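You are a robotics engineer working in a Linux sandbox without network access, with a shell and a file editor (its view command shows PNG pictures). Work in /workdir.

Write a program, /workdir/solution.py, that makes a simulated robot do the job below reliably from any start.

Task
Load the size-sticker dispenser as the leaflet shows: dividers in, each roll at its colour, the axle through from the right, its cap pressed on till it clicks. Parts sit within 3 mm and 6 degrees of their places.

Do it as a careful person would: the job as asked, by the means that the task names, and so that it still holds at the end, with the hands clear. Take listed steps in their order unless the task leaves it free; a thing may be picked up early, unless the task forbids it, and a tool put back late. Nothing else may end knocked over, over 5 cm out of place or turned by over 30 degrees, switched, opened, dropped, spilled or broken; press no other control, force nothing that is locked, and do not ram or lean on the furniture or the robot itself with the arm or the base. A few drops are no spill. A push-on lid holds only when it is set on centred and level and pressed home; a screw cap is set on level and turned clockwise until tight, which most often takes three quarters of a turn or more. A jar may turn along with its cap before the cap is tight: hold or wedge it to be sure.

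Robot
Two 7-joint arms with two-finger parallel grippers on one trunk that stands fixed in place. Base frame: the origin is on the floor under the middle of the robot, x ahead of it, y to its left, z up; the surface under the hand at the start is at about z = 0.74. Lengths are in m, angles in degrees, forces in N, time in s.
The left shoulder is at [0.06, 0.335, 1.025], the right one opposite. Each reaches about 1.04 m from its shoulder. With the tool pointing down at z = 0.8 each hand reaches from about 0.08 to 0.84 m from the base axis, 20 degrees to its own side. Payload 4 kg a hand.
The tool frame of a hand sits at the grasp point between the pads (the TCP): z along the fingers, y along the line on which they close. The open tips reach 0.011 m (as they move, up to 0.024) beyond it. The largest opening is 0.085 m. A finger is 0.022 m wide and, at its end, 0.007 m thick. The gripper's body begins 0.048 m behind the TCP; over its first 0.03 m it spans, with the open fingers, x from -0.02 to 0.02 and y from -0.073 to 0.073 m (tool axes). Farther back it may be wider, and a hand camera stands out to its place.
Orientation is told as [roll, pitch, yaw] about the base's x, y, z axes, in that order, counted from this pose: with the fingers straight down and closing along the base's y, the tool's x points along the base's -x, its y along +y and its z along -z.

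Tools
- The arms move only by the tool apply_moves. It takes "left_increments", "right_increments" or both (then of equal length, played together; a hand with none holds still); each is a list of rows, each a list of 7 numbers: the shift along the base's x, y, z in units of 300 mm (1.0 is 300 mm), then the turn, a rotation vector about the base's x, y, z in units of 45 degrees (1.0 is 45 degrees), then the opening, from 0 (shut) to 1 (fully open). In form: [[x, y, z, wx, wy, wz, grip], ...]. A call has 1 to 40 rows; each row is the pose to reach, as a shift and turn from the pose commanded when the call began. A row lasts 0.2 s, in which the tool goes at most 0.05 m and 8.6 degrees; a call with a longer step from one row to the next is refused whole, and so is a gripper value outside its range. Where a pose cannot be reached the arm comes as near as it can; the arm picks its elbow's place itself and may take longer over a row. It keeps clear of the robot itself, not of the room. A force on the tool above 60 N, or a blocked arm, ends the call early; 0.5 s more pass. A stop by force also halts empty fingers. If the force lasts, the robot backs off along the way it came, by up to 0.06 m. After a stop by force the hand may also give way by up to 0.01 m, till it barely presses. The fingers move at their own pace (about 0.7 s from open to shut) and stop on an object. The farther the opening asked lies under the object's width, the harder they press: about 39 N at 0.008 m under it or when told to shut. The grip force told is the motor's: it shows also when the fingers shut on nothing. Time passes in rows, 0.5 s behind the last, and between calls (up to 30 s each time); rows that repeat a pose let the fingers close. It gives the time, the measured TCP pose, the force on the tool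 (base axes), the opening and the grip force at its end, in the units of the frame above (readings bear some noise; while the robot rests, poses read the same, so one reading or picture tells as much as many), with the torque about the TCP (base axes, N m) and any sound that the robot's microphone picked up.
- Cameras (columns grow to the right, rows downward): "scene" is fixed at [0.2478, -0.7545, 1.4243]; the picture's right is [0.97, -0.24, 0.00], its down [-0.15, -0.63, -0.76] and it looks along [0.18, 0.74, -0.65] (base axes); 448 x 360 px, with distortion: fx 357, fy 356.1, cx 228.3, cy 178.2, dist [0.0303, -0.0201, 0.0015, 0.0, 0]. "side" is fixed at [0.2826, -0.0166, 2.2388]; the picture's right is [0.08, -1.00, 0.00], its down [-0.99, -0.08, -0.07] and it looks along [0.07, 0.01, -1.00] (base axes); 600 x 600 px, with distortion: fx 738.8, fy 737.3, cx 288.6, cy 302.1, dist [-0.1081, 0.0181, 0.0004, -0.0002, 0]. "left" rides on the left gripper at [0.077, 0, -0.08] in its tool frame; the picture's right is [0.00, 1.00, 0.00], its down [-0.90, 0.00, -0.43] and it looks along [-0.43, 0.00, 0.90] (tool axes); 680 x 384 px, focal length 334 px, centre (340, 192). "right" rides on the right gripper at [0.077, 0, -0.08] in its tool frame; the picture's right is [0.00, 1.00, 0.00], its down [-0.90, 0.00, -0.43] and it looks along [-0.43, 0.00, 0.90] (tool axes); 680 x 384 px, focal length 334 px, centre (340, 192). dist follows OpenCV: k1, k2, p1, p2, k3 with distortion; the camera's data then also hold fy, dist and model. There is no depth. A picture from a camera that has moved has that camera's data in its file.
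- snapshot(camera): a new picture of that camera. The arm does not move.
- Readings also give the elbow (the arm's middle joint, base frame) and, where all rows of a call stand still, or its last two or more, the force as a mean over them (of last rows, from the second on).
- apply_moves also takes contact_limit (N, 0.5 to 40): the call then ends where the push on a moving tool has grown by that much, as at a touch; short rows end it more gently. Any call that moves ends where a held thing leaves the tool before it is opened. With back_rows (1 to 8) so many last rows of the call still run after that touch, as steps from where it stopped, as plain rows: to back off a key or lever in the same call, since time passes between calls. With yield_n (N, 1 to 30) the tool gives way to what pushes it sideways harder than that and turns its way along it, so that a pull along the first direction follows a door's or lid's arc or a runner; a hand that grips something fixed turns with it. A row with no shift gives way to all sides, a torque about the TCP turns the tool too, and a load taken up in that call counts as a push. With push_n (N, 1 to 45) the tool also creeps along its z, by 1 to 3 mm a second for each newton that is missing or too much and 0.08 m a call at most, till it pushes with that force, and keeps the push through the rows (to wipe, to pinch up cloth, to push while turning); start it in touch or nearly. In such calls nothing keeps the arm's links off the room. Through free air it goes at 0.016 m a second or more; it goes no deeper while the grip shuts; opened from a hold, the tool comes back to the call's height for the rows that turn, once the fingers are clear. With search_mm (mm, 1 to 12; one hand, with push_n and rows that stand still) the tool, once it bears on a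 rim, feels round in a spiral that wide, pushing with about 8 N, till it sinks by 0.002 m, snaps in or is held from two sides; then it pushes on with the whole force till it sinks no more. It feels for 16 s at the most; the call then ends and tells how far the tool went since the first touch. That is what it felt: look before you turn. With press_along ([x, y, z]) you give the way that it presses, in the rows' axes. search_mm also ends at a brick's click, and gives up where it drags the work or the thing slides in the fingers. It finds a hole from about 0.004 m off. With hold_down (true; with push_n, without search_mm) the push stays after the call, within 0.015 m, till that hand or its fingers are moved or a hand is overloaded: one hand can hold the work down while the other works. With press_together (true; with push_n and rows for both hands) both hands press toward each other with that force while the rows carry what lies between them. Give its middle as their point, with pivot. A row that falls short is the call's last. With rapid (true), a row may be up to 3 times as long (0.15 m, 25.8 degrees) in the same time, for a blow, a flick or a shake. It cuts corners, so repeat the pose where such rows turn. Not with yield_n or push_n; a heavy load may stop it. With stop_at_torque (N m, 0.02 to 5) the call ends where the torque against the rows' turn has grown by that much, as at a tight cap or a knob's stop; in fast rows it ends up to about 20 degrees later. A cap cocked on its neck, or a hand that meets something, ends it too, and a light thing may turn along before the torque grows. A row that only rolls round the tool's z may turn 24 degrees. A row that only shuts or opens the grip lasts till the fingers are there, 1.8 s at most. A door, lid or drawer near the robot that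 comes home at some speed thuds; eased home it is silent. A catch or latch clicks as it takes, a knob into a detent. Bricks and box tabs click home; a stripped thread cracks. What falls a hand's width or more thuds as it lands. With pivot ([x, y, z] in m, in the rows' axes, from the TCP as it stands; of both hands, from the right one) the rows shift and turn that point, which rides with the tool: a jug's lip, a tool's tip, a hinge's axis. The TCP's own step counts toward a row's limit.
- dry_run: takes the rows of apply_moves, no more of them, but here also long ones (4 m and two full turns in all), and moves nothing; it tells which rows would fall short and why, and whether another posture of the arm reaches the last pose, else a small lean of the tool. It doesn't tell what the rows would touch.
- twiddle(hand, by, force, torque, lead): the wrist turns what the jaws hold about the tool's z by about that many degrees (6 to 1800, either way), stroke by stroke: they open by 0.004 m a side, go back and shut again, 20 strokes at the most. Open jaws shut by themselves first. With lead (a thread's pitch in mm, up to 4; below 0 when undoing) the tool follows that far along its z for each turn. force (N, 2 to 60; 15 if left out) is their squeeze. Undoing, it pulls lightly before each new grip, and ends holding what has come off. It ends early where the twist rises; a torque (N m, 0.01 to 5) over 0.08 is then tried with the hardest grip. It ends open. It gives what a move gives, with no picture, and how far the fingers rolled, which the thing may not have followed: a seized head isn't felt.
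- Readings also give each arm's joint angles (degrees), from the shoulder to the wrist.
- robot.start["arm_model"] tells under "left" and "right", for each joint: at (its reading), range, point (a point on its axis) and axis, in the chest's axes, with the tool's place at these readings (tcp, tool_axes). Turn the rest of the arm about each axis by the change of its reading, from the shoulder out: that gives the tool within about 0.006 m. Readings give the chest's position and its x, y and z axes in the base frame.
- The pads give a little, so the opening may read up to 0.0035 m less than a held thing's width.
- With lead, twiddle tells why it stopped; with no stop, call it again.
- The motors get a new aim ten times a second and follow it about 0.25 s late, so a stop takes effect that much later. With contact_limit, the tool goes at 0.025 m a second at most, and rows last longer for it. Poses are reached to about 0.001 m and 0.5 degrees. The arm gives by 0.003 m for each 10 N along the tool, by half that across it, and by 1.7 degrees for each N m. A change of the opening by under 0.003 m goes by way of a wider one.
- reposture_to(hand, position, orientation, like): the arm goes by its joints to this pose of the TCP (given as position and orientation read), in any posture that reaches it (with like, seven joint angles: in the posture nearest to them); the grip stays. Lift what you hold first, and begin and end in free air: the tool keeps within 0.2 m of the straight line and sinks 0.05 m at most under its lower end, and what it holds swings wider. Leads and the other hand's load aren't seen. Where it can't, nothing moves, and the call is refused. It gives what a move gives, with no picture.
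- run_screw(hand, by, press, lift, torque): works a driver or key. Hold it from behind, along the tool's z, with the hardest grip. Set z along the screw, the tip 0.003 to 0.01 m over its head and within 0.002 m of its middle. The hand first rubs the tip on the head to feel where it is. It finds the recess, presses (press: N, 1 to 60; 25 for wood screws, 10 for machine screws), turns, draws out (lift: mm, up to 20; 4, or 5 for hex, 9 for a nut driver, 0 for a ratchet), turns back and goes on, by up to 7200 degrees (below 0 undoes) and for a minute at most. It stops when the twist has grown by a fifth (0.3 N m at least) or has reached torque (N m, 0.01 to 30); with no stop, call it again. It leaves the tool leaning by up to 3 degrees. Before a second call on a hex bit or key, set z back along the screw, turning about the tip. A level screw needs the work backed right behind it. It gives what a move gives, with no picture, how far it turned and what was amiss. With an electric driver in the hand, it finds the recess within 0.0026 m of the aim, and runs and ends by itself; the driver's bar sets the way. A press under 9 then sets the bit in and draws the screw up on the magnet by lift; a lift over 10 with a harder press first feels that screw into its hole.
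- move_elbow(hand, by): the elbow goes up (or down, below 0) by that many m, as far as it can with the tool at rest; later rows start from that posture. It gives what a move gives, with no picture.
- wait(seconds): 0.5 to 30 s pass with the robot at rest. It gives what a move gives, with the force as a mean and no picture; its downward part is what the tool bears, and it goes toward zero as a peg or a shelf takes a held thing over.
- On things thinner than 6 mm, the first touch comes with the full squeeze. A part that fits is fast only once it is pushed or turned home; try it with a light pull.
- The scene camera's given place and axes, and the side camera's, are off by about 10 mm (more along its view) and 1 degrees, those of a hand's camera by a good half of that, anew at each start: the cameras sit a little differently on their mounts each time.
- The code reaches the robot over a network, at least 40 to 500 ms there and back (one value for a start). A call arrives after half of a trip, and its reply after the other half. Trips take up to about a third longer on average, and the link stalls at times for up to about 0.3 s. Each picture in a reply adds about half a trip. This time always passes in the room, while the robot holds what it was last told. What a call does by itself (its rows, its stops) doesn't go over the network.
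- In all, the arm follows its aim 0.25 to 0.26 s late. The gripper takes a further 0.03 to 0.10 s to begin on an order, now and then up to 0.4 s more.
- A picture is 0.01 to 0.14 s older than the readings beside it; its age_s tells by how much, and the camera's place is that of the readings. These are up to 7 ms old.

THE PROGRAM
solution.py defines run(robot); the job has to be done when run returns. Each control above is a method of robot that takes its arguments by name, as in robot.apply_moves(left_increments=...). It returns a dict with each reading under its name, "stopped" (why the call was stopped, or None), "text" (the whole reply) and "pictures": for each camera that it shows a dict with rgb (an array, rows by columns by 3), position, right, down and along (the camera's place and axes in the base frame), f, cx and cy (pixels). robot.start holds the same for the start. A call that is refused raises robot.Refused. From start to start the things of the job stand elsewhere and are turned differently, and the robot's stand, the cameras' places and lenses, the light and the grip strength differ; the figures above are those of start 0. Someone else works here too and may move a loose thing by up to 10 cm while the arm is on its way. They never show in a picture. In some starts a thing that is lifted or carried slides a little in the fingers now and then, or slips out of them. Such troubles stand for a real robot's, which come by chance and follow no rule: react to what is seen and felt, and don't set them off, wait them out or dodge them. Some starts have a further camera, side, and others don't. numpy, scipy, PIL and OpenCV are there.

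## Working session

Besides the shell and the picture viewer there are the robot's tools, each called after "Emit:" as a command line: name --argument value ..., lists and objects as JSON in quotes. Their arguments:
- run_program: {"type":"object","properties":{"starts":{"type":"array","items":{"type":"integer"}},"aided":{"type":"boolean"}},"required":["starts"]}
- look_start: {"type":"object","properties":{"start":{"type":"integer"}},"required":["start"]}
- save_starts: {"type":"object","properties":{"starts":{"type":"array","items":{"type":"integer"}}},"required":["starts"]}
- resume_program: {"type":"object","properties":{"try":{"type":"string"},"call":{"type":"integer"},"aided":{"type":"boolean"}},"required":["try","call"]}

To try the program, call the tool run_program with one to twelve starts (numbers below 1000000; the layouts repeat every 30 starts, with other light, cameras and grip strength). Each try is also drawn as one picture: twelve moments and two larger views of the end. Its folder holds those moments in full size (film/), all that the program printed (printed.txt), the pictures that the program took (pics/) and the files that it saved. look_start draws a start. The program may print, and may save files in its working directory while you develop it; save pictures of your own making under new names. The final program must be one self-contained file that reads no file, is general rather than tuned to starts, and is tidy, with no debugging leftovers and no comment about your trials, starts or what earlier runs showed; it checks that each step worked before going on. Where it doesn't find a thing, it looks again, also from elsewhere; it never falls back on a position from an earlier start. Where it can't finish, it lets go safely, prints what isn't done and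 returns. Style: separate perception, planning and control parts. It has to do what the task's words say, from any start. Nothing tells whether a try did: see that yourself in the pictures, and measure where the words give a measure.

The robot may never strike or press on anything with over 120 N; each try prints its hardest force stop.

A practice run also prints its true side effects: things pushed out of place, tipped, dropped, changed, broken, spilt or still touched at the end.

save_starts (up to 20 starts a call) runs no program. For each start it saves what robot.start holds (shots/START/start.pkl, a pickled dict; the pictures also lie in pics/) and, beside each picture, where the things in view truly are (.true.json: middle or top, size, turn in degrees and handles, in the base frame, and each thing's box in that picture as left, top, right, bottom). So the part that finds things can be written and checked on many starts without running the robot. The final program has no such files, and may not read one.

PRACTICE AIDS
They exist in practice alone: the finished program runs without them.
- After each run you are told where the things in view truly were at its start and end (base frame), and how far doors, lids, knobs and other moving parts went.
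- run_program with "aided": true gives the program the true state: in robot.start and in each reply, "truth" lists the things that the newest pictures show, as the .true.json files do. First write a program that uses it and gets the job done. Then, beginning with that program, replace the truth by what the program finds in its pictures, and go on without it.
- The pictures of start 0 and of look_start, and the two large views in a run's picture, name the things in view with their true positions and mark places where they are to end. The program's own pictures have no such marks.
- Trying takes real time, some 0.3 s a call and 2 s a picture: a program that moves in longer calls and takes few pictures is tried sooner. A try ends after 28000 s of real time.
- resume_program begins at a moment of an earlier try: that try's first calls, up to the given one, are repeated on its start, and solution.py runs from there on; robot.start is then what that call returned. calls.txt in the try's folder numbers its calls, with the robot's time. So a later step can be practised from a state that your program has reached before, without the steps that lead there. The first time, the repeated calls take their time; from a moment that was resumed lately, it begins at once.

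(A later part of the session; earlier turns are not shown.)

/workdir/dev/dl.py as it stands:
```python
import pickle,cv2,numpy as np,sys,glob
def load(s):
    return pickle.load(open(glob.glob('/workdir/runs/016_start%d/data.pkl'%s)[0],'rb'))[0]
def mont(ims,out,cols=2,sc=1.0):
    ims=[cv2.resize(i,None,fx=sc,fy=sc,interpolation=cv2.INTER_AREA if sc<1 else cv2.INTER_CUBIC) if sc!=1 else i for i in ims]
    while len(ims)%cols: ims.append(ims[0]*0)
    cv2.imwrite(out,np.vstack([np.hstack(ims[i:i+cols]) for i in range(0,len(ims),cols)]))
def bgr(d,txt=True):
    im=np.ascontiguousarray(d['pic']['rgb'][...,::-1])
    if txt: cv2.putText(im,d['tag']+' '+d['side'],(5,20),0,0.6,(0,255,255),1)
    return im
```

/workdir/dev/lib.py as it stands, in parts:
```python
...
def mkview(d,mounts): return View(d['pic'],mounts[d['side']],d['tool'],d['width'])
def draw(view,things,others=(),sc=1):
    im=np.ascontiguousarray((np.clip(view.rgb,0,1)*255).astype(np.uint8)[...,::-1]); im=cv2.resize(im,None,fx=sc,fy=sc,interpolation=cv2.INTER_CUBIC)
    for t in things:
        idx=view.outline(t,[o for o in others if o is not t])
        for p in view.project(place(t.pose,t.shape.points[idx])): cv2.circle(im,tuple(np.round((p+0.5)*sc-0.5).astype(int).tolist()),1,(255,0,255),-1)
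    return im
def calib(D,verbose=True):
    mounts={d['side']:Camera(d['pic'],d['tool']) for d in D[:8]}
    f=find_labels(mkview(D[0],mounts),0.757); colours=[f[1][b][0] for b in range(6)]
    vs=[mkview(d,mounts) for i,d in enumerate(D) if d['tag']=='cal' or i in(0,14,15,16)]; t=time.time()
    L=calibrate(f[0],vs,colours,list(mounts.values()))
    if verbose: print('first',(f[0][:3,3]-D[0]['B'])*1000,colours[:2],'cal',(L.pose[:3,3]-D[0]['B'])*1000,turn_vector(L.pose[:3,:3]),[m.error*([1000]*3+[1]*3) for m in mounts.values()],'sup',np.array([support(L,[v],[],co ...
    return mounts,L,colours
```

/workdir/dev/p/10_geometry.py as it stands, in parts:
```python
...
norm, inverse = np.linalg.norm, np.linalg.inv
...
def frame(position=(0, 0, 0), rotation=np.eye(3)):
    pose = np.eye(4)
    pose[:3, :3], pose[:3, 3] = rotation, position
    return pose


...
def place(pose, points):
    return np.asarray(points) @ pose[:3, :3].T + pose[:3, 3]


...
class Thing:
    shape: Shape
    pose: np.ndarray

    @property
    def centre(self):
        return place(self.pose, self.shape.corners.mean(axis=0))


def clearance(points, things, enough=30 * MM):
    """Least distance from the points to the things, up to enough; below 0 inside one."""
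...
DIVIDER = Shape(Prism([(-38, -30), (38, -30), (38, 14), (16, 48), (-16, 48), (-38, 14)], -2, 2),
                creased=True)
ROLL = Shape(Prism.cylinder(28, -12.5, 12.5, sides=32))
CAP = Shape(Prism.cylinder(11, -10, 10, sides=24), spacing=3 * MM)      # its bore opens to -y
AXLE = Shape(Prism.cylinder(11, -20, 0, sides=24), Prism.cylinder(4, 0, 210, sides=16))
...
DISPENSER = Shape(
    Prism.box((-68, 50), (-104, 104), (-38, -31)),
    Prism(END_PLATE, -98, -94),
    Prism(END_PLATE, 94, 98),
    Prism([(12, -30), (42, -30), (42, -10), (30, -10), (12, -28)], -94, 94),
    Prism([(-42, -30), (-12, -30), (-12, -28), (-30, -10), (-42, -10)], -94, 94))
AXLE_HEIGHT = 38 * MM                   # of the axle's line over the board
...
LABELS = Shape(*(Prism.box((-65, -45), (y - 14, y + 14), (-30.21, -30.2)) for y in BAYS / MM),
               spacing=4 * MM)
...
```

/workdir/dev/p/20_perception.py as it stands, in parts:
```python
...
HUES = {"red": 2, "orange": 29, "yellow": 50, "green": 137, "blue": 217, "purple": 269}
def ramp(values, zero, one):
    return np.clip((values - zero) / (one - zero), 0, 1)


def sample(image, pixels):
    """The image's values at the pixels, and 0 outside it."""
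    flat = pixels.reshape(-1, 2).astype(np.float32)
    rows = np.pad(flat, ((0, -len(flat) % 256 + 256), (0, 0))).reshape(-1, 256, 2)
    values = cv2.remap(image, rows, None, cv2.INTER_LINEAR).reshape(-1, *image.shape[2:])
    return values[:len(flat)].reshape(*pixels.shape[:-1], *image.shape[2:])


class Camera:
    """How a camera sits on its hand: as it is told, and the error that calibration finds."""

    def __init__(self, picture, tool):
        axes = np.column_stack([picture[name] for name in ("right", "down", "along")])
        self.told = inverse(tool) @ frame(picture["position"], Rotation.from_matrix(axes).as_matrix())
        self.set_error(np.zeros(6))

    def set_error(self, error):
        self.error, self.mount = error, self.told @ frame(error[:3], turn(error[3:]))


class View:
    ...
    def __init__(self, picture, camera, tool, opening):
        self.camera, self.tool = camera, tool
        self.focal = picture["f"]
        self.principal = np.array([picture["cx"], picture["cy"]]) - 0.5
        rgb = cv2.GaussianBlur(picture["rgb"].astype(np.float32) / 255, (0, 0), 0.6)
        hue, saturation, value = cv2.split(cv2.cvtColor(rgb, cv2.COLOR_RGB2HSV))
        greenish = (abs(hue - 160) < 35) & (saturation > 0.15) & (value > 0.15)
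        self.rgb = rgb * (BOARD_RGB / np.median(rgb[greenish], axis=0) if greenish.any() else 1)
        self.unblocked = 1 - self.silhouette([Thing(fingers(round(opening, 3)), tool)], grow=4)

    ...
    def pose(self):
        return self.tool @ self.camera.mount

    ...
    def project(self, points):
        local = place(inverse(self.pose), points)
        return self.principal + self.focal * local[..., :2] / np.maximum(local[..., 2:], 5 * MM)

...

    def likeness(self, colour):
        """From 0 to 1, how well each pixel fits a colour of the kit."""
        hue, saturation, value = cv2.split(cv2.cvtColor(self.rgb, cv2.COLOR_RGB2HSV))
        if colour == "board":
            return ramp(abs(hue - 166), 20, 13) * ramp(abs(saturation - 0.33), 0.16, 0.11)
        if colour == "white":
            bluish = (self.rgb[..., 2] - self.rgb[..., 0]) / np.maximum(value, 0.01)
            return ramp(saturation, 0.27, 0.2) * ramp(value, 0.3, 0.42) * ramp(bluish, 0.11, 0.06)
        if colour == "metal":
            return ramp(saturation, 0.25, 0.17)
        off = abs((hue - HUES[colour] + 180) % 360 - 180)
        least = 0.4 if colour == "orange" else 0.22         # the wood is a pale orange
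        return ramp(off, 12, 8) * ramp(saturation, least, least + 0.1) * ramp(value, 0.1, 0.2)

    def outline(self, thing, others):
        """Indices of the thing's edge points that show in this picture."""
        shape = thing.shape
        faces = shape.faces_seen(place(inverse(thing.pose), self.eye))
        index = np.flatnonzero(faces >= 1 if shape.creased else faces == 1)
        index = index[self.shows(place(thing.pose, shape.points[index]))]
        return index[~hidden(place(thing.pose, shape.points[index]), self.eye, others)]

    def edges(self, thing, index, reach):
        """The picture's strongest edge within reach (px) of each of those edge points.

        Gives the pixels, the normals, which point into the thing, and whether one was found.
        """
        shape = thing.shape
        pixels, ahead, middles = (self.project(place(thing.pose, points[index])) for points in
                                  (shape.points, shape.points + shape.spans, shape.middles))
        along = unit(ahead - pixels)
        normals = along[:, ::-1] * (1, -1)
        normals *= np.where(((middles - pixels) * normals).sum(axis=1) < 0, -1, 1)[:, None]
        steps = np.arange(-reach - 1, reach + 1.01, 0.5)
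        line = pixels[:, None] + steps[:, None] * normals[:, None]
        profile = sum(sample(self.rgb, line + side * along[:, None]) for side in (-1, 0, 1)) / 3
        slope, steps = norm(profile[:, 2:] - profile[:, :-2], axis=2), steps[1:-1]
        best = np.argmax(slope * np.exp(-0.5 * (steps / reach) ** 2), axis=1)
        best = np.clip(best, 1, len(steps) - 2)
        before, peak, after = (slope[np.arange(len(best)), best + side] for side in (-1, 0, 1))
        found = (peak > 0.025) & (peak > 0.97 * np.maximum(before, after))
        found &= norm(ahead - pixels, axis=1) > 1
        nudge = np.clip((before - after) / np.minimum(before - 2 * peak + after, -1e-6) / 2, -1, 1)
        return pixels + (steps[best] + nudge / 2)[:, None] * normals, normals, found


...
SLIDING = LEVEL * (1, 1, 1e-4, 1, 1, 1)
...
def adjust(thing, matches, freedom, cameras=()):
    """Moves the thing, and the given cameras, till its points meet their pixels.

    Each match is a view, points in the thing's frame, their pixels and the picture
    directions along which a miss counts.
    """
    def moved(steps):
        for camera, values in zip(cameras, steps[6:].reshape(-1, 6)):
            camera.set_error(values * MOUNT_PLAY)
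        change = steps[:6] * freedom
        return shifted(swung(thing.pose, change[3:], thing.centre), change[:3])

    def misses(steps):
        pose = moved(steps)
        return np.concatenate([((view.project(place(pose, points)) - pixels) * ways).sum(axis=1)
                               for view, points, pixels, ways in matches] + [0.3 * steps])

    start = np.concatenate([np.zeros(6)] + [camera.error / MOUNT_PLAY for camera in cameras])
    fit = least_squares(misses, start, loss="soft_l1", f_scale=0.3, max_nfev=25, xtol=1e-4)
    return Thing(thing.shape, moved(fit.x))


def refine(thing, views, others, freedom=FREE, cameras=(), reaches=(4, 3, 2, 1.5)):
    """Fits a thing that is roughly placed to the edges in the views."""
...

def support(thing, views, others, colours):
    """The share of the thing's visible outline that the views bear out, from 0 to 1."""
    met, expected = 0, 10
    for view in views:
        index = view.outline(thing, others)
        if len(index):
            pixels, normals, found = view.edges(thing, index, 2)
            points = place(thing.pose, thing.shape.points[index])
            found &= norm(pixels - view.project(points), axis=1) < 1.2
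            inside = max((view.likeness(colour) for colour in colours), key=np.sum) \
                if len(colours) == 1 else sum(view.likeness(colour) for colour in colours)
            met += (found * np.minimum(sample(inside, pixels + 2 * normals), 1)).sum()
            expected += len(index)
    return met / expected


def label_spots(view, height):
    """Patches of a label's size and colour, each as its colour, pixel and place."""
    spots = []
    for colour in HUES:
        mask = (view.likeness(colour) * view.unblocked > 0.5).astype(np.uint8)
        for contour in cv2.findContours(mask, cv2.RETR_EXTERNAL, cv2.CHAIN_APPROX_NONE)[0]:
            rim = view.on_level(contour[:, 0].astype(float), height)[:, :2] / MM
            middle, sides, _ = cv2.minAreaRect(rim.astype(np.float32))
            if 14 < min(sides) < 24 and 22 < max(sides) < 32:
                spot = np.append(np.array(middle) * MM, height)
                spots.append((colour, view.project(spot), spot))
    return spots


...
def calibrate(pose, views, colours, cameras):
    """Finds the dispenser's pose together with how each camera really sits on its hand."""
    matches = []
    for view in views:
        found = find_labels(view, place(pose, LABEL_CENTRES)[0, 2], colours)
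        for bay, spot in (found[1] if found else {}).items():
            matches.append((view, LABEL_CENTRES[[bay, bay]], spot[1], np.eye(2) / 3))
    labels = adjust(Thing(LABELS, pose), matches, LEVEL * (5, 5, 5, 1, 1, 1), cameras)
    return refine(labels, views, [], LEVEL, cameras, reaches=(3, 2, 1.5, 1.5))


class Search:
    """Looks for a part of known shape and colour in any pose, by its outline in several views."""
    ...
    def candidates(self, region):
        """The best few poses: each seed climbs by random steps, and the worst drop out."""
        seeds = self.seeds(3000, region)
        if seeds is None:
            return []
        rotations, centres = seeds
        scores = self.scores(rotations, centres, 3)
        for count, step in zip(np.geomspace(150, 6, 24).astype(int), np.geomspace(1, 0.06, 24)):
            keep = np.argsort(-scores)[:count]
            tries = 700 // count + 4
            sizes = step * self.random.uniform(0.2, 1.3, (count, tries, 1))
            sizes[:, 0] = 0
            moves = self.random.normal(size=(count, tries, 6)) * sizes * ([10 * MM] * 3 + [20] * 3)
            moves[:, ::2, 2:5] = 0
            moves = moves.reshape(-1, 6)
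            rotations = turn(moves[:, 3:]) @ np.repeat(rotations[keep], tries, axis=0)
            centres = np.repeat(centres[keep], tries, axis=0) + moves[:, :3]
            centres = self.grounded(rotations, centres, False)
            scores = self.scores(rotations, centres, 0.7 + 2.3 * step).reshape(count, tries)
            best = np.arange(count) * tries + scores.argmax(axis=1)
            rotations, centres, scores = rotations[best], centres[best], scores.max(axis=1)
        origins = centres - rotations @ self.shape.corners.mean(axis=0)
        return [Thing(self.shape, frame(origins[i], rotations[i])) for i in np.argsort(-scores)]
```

View /workdir/tmp/a.png

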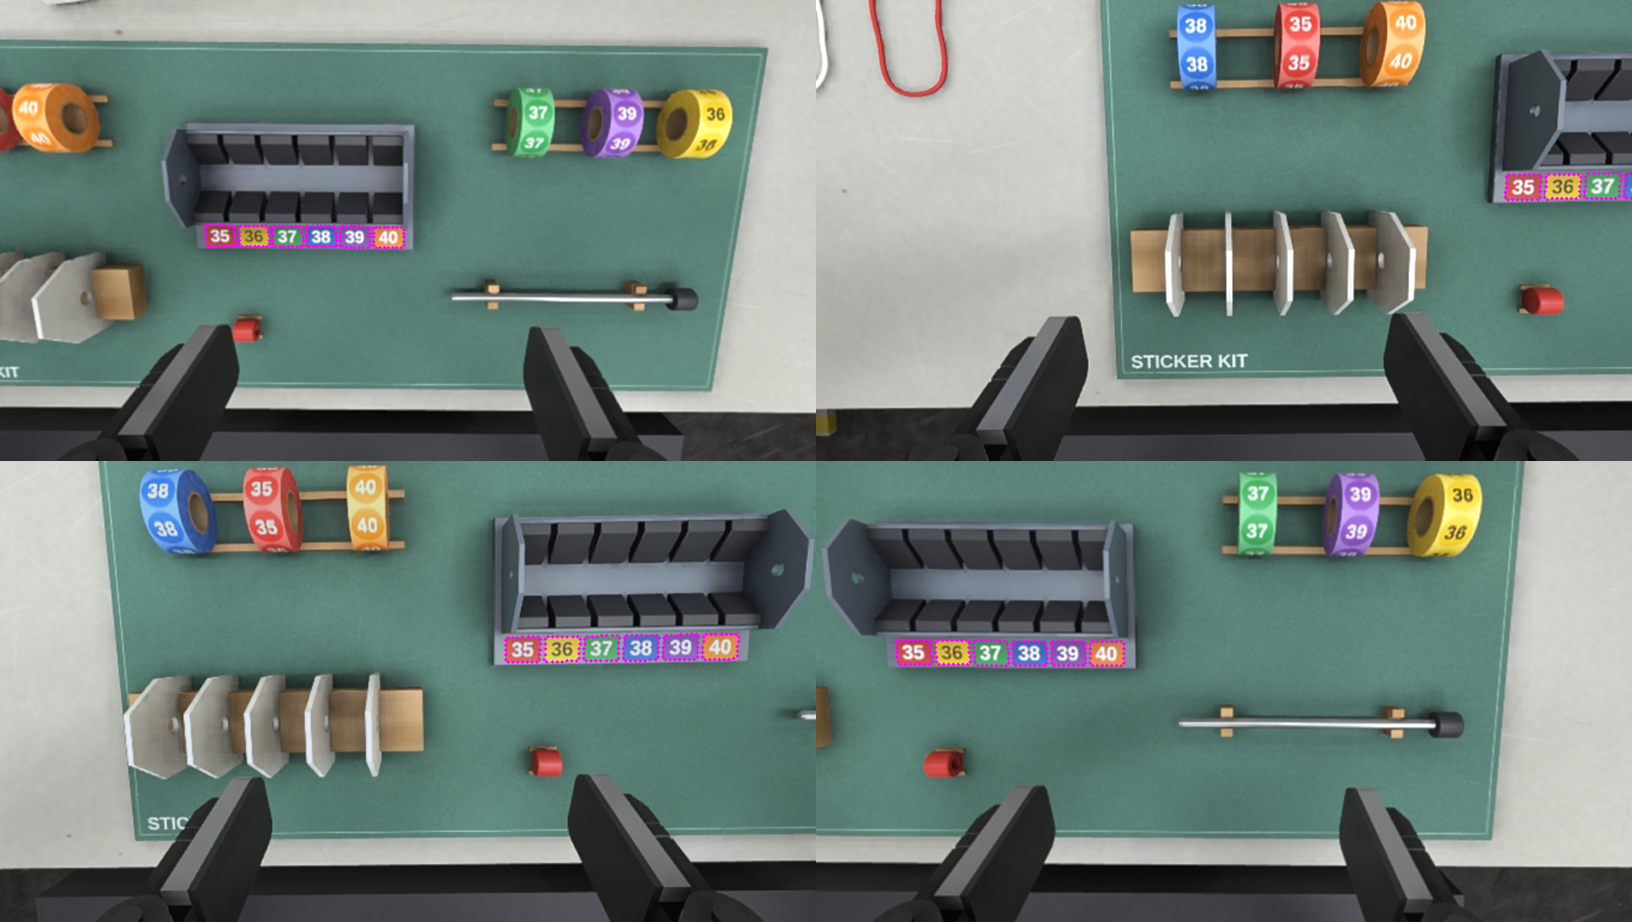

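```bash
cd /workdir/dev && python3 - <<'E'
s=open('p/10_geometry.py').read()
s=s.replace('''    pose: np.ndarray

    @property
    def centre''','''    pose: np.ndarray
    colour: str = None

    def at(self, pose):
        return Thing(self.shape, pose, self.colour)

    @property
    def centre''')
open('p/10_geometry.py','w').write(s)
s=open('p/20_perception.py').read()
old=s[s.index('    def likeness('):s.index('    def outline(')]
new='''    def likeness(self, colour):
        if colour not in self.likenesses:
            self.likenesses[colour] = likeness(self.rgb, colour)
        return self.likenesses[colour]

'''
s=s.replace(old,new)
s=s.replace('''class Camera:''','''def likeness(rgb, colour):
    """From 0 to 1, how well each pixel fits a colour of the kit."""
    hue, saturation, value = cv2.split(cv2.cvtColor(rgb, cv2.COLOR_RGB2HSV))
    if colour == "board":
        return ramp(abs(hue - 166), 20, 13) * ramp(abs(saturation - 0.33), 0.16, 0.11)
    if colour == "white":
        bluish = (rgb[..., 2] - rgb[..., 0]) / np.maximum(value, 0.01)
        return ramp(saturation, 0.27, 0.2) * ramp(value, 0.3, 0.42) * ramp(bluish, 0.11, 0.06)
    if colour == "grey":
        return ramp(saturation, 0.25, 0.17)
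    if colour == "vivid":
        return ramp(saturation, 0.2, 0.35) * ramp(abs(hue - 166), 10, 20) * ramp(value, 0.3, 0.4)
    off = abs((hue - HUES[colour] + 180) % 360 - 180)
    least = 0.4 if colour == "orange" else 0.22             # the wood is a pale orange
    return ramp(off, 12, 8) * ramp(saturation, least, least + 0.1) * ramp(value, 0.1, 0.2)


class Camera:''')
s=s.replace('''        self.camera, self.tool = camera, tool
''','''        self.camera, self.tool, self.likenesses = camera, tool, {}
''')
s=s.replace('''        best = np.argmax(slope * np.exp(-0.5 * (steps / reach) ** 2), axis=1)
''','''        inside, outside = (sample(self.likeness(thing.colour), line[:, 1:-1] + side * normals[:, None])
                           for side in (1.5, -1.5))
        odds = (0.1 + inside * (1 - 0.7 * outside)) * np.exp(-0.5 * (steps / reach) ** 2)
        best = np.argmax(np.sqrt(slope) * odds, axis=1)
        for _ in range(2):
            best = np.clip(best, 1, len(steps) - 2)
            best += np.argmax([slope[np.arange(len(best)), best + side] for side in (-1, 0, 1)], axis=0) - 1
''')
s=s.replace("return Thing(thing.shape, moved(fit.x))","return thing.at(moved(fit.x))")
old=s[s.index('def support('):s.index('def label_spots(')]
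new='''def support(thing, views, others):
    """The share of the thing's visible outline that the views bear out, from 0 to 1."""
    met, expected = 0, 10
    for view in views:
        index = view.outline(thing, others)
        pixels, normals, found = view.edges(thing, index, 2)
        found &= norm(pixels - view.project(place(thing.pose, thing.shape.points[index])), axis=1) < 1.2
        met += (found * sample(view.likeness(thing.colour), pixels + 2 * normals)).sum()
        expected += len(index)
    return float(met / expected)


'''
s=s.replace(old,new).replace("Thing(LABELS, pose)",'Thing(LABELS, pose, "vivid")').replace("Thing(self.shape, frame(origins[i], rotations[i]))","Thing(self.shape, frame(origins[i], rotations[i]), self.colour)")
open('p/20_perception.py','w').write(s)
s=open('lib.py').read()
s=s.replace("support(L,[v],[],colours)","support(L,[v],[])")
s+='''
def cal016(s,D):
    e,P,colours=pickle.load(open('/workdir/tmp/cal016.pkl','rb'))[s]
    cams={d['side']:Camera(d['pic'],d['tool']) for d in D[:8]}
    for k in cams: cams[k].set_error(e[k])
    return cams,Thing(LABELS,P,'vivid'),colours
'''
open('lib.py','w').write(s)
E
cat > t_cal.py <<'E'
from lib import *
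out={}
for s in (90,66,72,104,115,202,309):
    D=load(s); m,L,c=calib(D); out[s]=({k:v.error for k,v in m.items()},L.pose,c)
    e=np.array([(refine(L,[mkview(d,m)],[],SLIDING).pose[:2,3]-L.pose[:2,3])*1000 for d in D[:17]]); print(e.T)
pickle.dump(out,open('../tmp/cal016.pkl','wb'))
E
python3 t_cal.py
cat > t_s.py <<'E'
from lib import *
ims=[]
for s in (90,309):
    D=load(s); cams,L,colours=cal016(s,D); B=D[0]['B']; floor=L.pose[2,3]-AXLE_HEIGHT
    vs=[mkview(d,cams) for d in D if d['tag']=='survey']; known=[]; disp=Thing(DISPENSER,L.pose)
    for shape,col in [(ROLL,c) for c in colours]+[(CAP,'red'),(AXLE,'grey')]+[(DIVIDER,'white')]*5:
        t=time.time(); c=Search(shape,col,vs,floor,known+[disp]).candidates(lambda p:np.ones(len(p),bool)); t1=time.time()
        r=[refine(x,vs,known+[disp]) for x in c[:3]]; su=[support(x,vs,known+[disp]) for x in r]; b=r[int(np.argmax(su))]; known.append(b)
        print(s,col,(c[0].pose[:3,3]-B)*1000,(b.pose[:3,3]-B)*1000,b.pose[:3,1],b.pose[:3,2] if shape is DIVIDER else '',np.array(su),'%.1f %.1f'%(t1-t,time.time()-t1))
    ims+=[draw(vs[i],known,known) for i in (0,3)]
mont(ims,'../tmp/a.png',2,1.2)
E
python3 t_s.py
```

```text
first [43.23  7.13 38.21] ['red', 'yellow'] cal [49.98 -0.01 38.17] [-0.    0.    0.02] [array([ 7.97, -3.27, -3.16,  0.56,  0.02, -0.47]), array([-1.78,  0.41,  3.68,  0.36, -0.28,  0.68])] sup [0.79 0.94 0.94 0.94 0.94 0.93 0.93 0.94 0.93 0.94 0.94 0.93 0.93 0.93 0.84 0.87] 1.4s
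[[-0.4   0.41 -0.18 -0.03 -0.09  0.    0.05 -0.1   0.29 -0.1   0.13 -0.11 -0.05  0.   -0.04  0.23  0.03]
 [-0.2   0.21 -0.32 -0.11  0.19 -0.06  0.02 -0.05  0.1  -0.06 -0.1   0.04  0.16  0.08  0.05  0.15 -0.05]]
first [ 44.82 -10.06  38.21] ['red', 'yellow'] cal [50.11  0.23 38.19] [-0.   -0.   -0.02] [array([-5.53, -3.1 , -2.47,  0.24, -0.7 , -0.11]), array([-1.86,  3.83, 11.29, -0.33, -0.15, -0.21])] sup [0.75 0.93 0.94 0.94 0.93 0.93 0.93 0.94 0.92 0.89 0.94 0.93 0.92 0.81 0.75 0.8 ] 1.4s
[[-0.05 -0.12  0.32  0.1  -0.11  0.12  0.16 -0.09 -0.19  0.41 -0.04 -0.11 -0.26  0.26 -0.04 -0.01  0.01]
 [-0.08 -0.02  0.18 -0.26 -0.13 -0.35 -0.15 -0.14  0.15  0.3   0.14  0.24  0.15 -1.82  0.01 -0.19  0.13]]
first [43.54  1.36 38.21] ['red', 'yellow'] cal [50.05  0.17 38.37] [-0.    0.    0.09] [array([-2.27, -1.89, -8.66,  0.47,  0.33, -0.76]), array([ 3.02,  2.93,  2.41,  0.48,  0.44, -0.42])] sup [0.83 0.94 0.94 0.93 0.94 0.94 0.93 0.94 0.94 0.93 0.91 0.93 0.93 0.88 0.88 0.9 ] 1.4s
[[ 0.05 -0.24 -0.13  0.07  0.24 -0.27 -0.02 -0.01  0.35 -0.04 -0.55  0.31  0.49  0.53 -0.13  0.12 -0.07]
 [-0.2   0.03 -0.06 -0.22 -0.03  0.27  0.01 -0.04 -0.08  0.07  0.11  0.15 -0.13  0.19  0.18  0.13 -0.03]]
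first [45.28 -3.24 38.21] ['red', 'yellow'] cal [49.94  0.   38.55] [-0.    0.    0.04] [array([-4.23, -2.07, -2.59,  0.48,  0.3 , -0.46]), array([-2.07,  2.18,  9.51, -0.19,  0.21,  0.08])] sup [0.86 0.94 0.93 0.94 0.94 0.93 0.93 0.94 0.87 0.94 0.94 0.93 0.93 0.92 0.92 0.92] 1.4s
[[ 0.12 -0.08  0.19 -0.04 -0.06 -0.07 -0.01  0.03 -0.29  0.11  0.11  0.02 -0.02  0.21 -0.04 -0.05 -0.02]
 [-0.03 -0.04  0.03  0.05  0.01  0.3   0.24  0.17 -0.54  0.16  0.13 -0.27 -0.22  0.44 -0.13 -0.26  0.14]]
first [52.35 -0.17 38.21] ['red', 'yellow'] cal [50.04  0.17 37.95] [0. 0. 0.] [array([-0.57,  1.35,  9.55,  0.08,  0.14,  0.21]), array([-0.05, -1.06, 10.31, -0.4 ,  0.33,  0.28])] sup [0.8  0.94 0.94 0.93 0.94 0.93 0.93 0.94 0.87 0.93 0.94 0.93 0.93 0.83 0.88 0.89] 1.3s
[[-0.09  0.13 -0.15 -0.07  0.36  0.18  0.13  0.02 -0.03  0.01 -0.09 -0.14 -0.19  0.31 -0.01 -0.08 -0.04]
 [-0.81  0.14 -0.06 -0.38  0.27  0.05  0.07 -0.37  0.63 -0.16  0.31  0.07 -0.29  0.04 -0.05  0.23  0.29]]
first [46.93 -2.97 38.21] ['red', 'yellow'] cal [50.1   0.25 38.15] [0.   0.   0.04] [array([-2.79,  3.74, -8.13,  0.69, -0.08, -0.08]), array([ 6.68,  2.15, -2.91,  0.28,  0.42,  0.55])] sup [0.82 0.94 0.94 0.94 0.94 0.93 0.93 0.93 0.94 0.94 0.94 0.93 0.93 0.89 0.9  0.88] 1.3s
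[[ 0.14 -0.11  0.26  0.04 -0.2   0.25  0.16  0.26  0.13 -0.24 -0.18 -0.19  0.01  0.47 -0.01 -0.14 -0.06]
 [-0.11  0.24  0.39 -0.22 -0.13  0.01 -0.21 -0.28  0.11 -0.2  -0.15  0.26  0.19 -0.44  0.08 -0.02  0.01]]
first [48.96 -1.18 38.21] ['red', 'yellow'] cal [49.98 -0.02 38.22] [-0.    0.   -0.01] [array([-3.41,  0.94,  6.96,  0.34,  0.3 ,  0.03]), array([ 0.47, -4.27,  0.51,  0.52, -0.09, -0.55])] sup [0.83 0.93 0.93 0.94 0.92 0.93 0.93 0.94 0.93 0.93 0.93 0.93 0.93 0.85 0.82 0.86] 1.3s
[[-0.06 -0.33  0.07  0.08  0.23 -0.04 -0.02 -0.06  0.19 -0.09 -0.32  0.04  0.27  0.43 -0.03  0.11 -0.07]
 [ 0.51 -0.06  0.09  0.18 -0.17  0.05  0.23 -0.43  0.24 -0.02 -0.2   0.27 -0.21  0.28  0.02 -0.51  0.1 ]]
90 red [ 99.66 269.77  27.72] [ 99.68 270.03  27.95] [ 0. -1.  0.]  [0.83 0.82 0.83] 2.6 0.3
90 yellow [ 100.14 -339.67   28.03] [  99.98 -339.96   28.05] [ 0.   -1.   -0.01]  [0.74 0.74 0.72] 1.7 0.4
90 green [ 100.26 -200.14   28.49] [ 100.34 -199.99   27.9 ] [-0. -1.  0.]  [0.79 0.77 0.79] 2.5 0.4
90 blue [100.22 340.61  25.86] [ 99.93 340.6   26.78] [-0.01  1.    0.  ]  [0.82 0.81 0.82] 1.7 0.2
90 purple [ 100.41 -269.97   27.47] [ 100.49 -269.91   27.68] [ 0.   -1.   -0.01]  [0.81 0.8  0.81] 2.3 0.2
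90 orange [ 99.95 200.37  27.16] [ 99.77 200.2   28.31] [ 0.  1. -0.]  [0.74 0.74 0.74] 2.2 0.2
90 red [-99.46  59.69  11.04] [-99.45  59.9   10.32] [ 0.29 -0.03  0.96]  [0.66 0.69 0.69] 2.0 0.2
90 grey [ -63.2  -365.79    3.28] [ -59.66 -349.02   18.96] [0.04 0.98 0.18]  [0.56 0.52 0.56] 6.6 0.3
90 white [-60.34 241.64  30.75] [-60.24 239.98  29.95] [ 0. -1. -0.] [ 0. -0.  1.] [0.69 0.68 0.69] 2.9 0.2
90 white [-60.05 278.63  30.42] [-60.25 279.83  29.89] [-0.  1. -0.] [0.02 0.   1.  ] [0.68 0.68 0.68] 2.4 0.2
90 white [-60.03 200.58  31.46] [-60.21 200.1   29.85] [-0.  1.  0.] [ 0.01 -0.    1.  ] [0.66 0.66 0.66] 1.4 0.2
90 white [-61.04 361.34  28.77] [-60.61 361.2   30.16] [-0.    1.    0.04] [ 0.01 -0.04  1.  ] [0.68 0.68 0.68] 1.7 0.1
90 white [-59.93 320.23  31.78] [-60.26 320.04  29.58] [ 0. -1. -0.] [ 0.01 -0.    1.  ] [0.68 0.68 0.68] 1.4 0.2
309 red [100.24 269.76  27.64] [100.28 269.99  27.67] [-0. -1.  0.]  [0.82 0.82 0.82] 2.2 0.2
309 yellow [  99.54 -340.06   27.38] [ 100.02 -340.32   27.86] [ 0.   -1.   -0.01]  [0.72 0.72 0.72] 1.1 0.2
309 green [  98.79 -200.3    29.44] [  99.62 -200.04   29.71] [0. 1. 0.]  [0.66 0.65 0.65] 1.5 0.2
309 blue [100.12 340.41  26.97] [100.46 340.78  26.53] [-0.01  1.    0.  ]  [0.84 0.85 0.85] 1.1 0.2
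309 purple [  99.04 -270.07   28.64] [  99.34 -269.6    29.54] [-0.    1.    0.01]  [0.68 0.68 0.68] 1.5 0.2
309 orange [100.6  199.97  25.59] [100.18 200.04  27.86] [-0.  1. -0.]  [0.72 0.71 0.71] 1.5 0.2
309 red [-99.5   59.82  11.25] [-99.29  59.63  10.09] [0.27 0.04 0.96]  [0.65 0.65 0.63] 1.8 0.2
309 grey [ -59.39 -337.8    27.1 ] [ -59.16 -343.02   25.58] [-0.01  1.   -0.08]  [0.34 0.33 0.32] 4.2 0.3
309 white [-59.33 200.37  31.6 ] [-59.76 200.19  30.38] [-0.    1.    0.01] [-0.01 -0.01  1.  ] [0.62 0.52 0.52] 1.8 0.2
309 white [-59.29 278.75  31.77] [-59.39 279.18  31.78] [-0.01 -1.    0.03] [-0.01  0.03  1.  ] [0.51 0.55 0.52] 2.0 0.2
309 white [-59.46 241.97  31.28] [-59.71 240.02  29.88] [-0.  1.  0.] [-0. -0.  1.] [0.69 0.69 0.64] 1.7 0.2
309 white [-60.98 362.3   27.33] [-60.48 361.65  29.38] [ 0.   -1.   -0.04] [ 0.02 -0.04  1.  ] [0.61 0.61 0.61] 1.4 0.2
309 white [-59.95 320.83  32.32] [-60.24 320.32  29.47] [-0.    1.    0.01] [-0.   -0.01  1.  ] [0.62 0.62 0.62] 1.3 0.2
```

View /workdir/tmp/a.png

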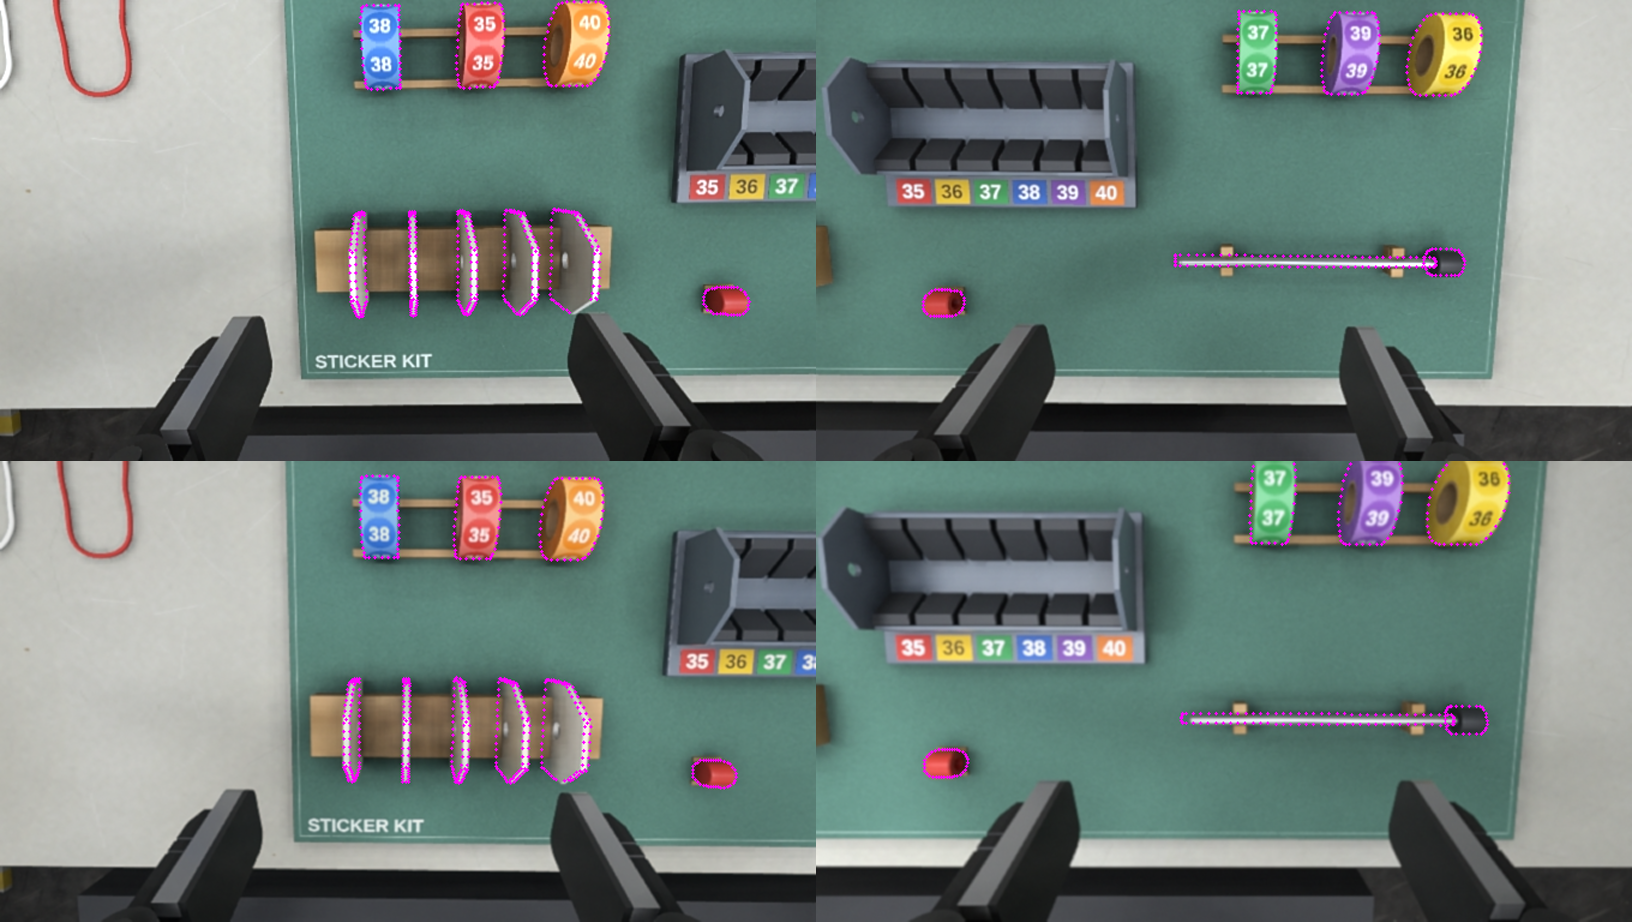

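```bash
cd /workdir/dev && cat > t.py <<'E'
from lib import *
ims=[]
for s in (90,309,115):
    D=load(s); cams,L,colours=cal016(s,D); B=D[0]['B']
    for tag,P,shape,col in (('pre cap',frame(B+[-0.1,0.06,0.011]),CAP,'red'),('pre axle',frame(B+[-0.06,-0.35,0.018]),AXLE,'grey')):
        for d in [d for d in D if d['tag']==tag][::2]:
            v=mkview(d,cams); t=Thing(shape,P,col); im=draw(v,[t],sc=4); c=(v.project(P[:3,3]+(0.03*Y if shape is AXLE else 0))*4).astype(int); w=160 if shape is CAP else 320
            L_=cv2.cvtColor(cv2.resize((v.likeness(col)*255).astype(np.uint8),None,fx=4,fy=4),cv2.COLOR_GRAY2BGR)
            ims.append((shape is CAP,np.vstack([x[c[1]-110:c[1]+110,c[0]-w:c[0]+w] for x in(im,L_)])))
a=[i for c,i in ims if c]; b=[i for c,i in ims if not c]
cv2.imwrite('../tmp/b.png',np.vstack([np.hstack(a[:4]),np.hstack(b[:2]),np.hstack(b[2:4])]))
E
python3 t.py
```

```text
(no output)
```

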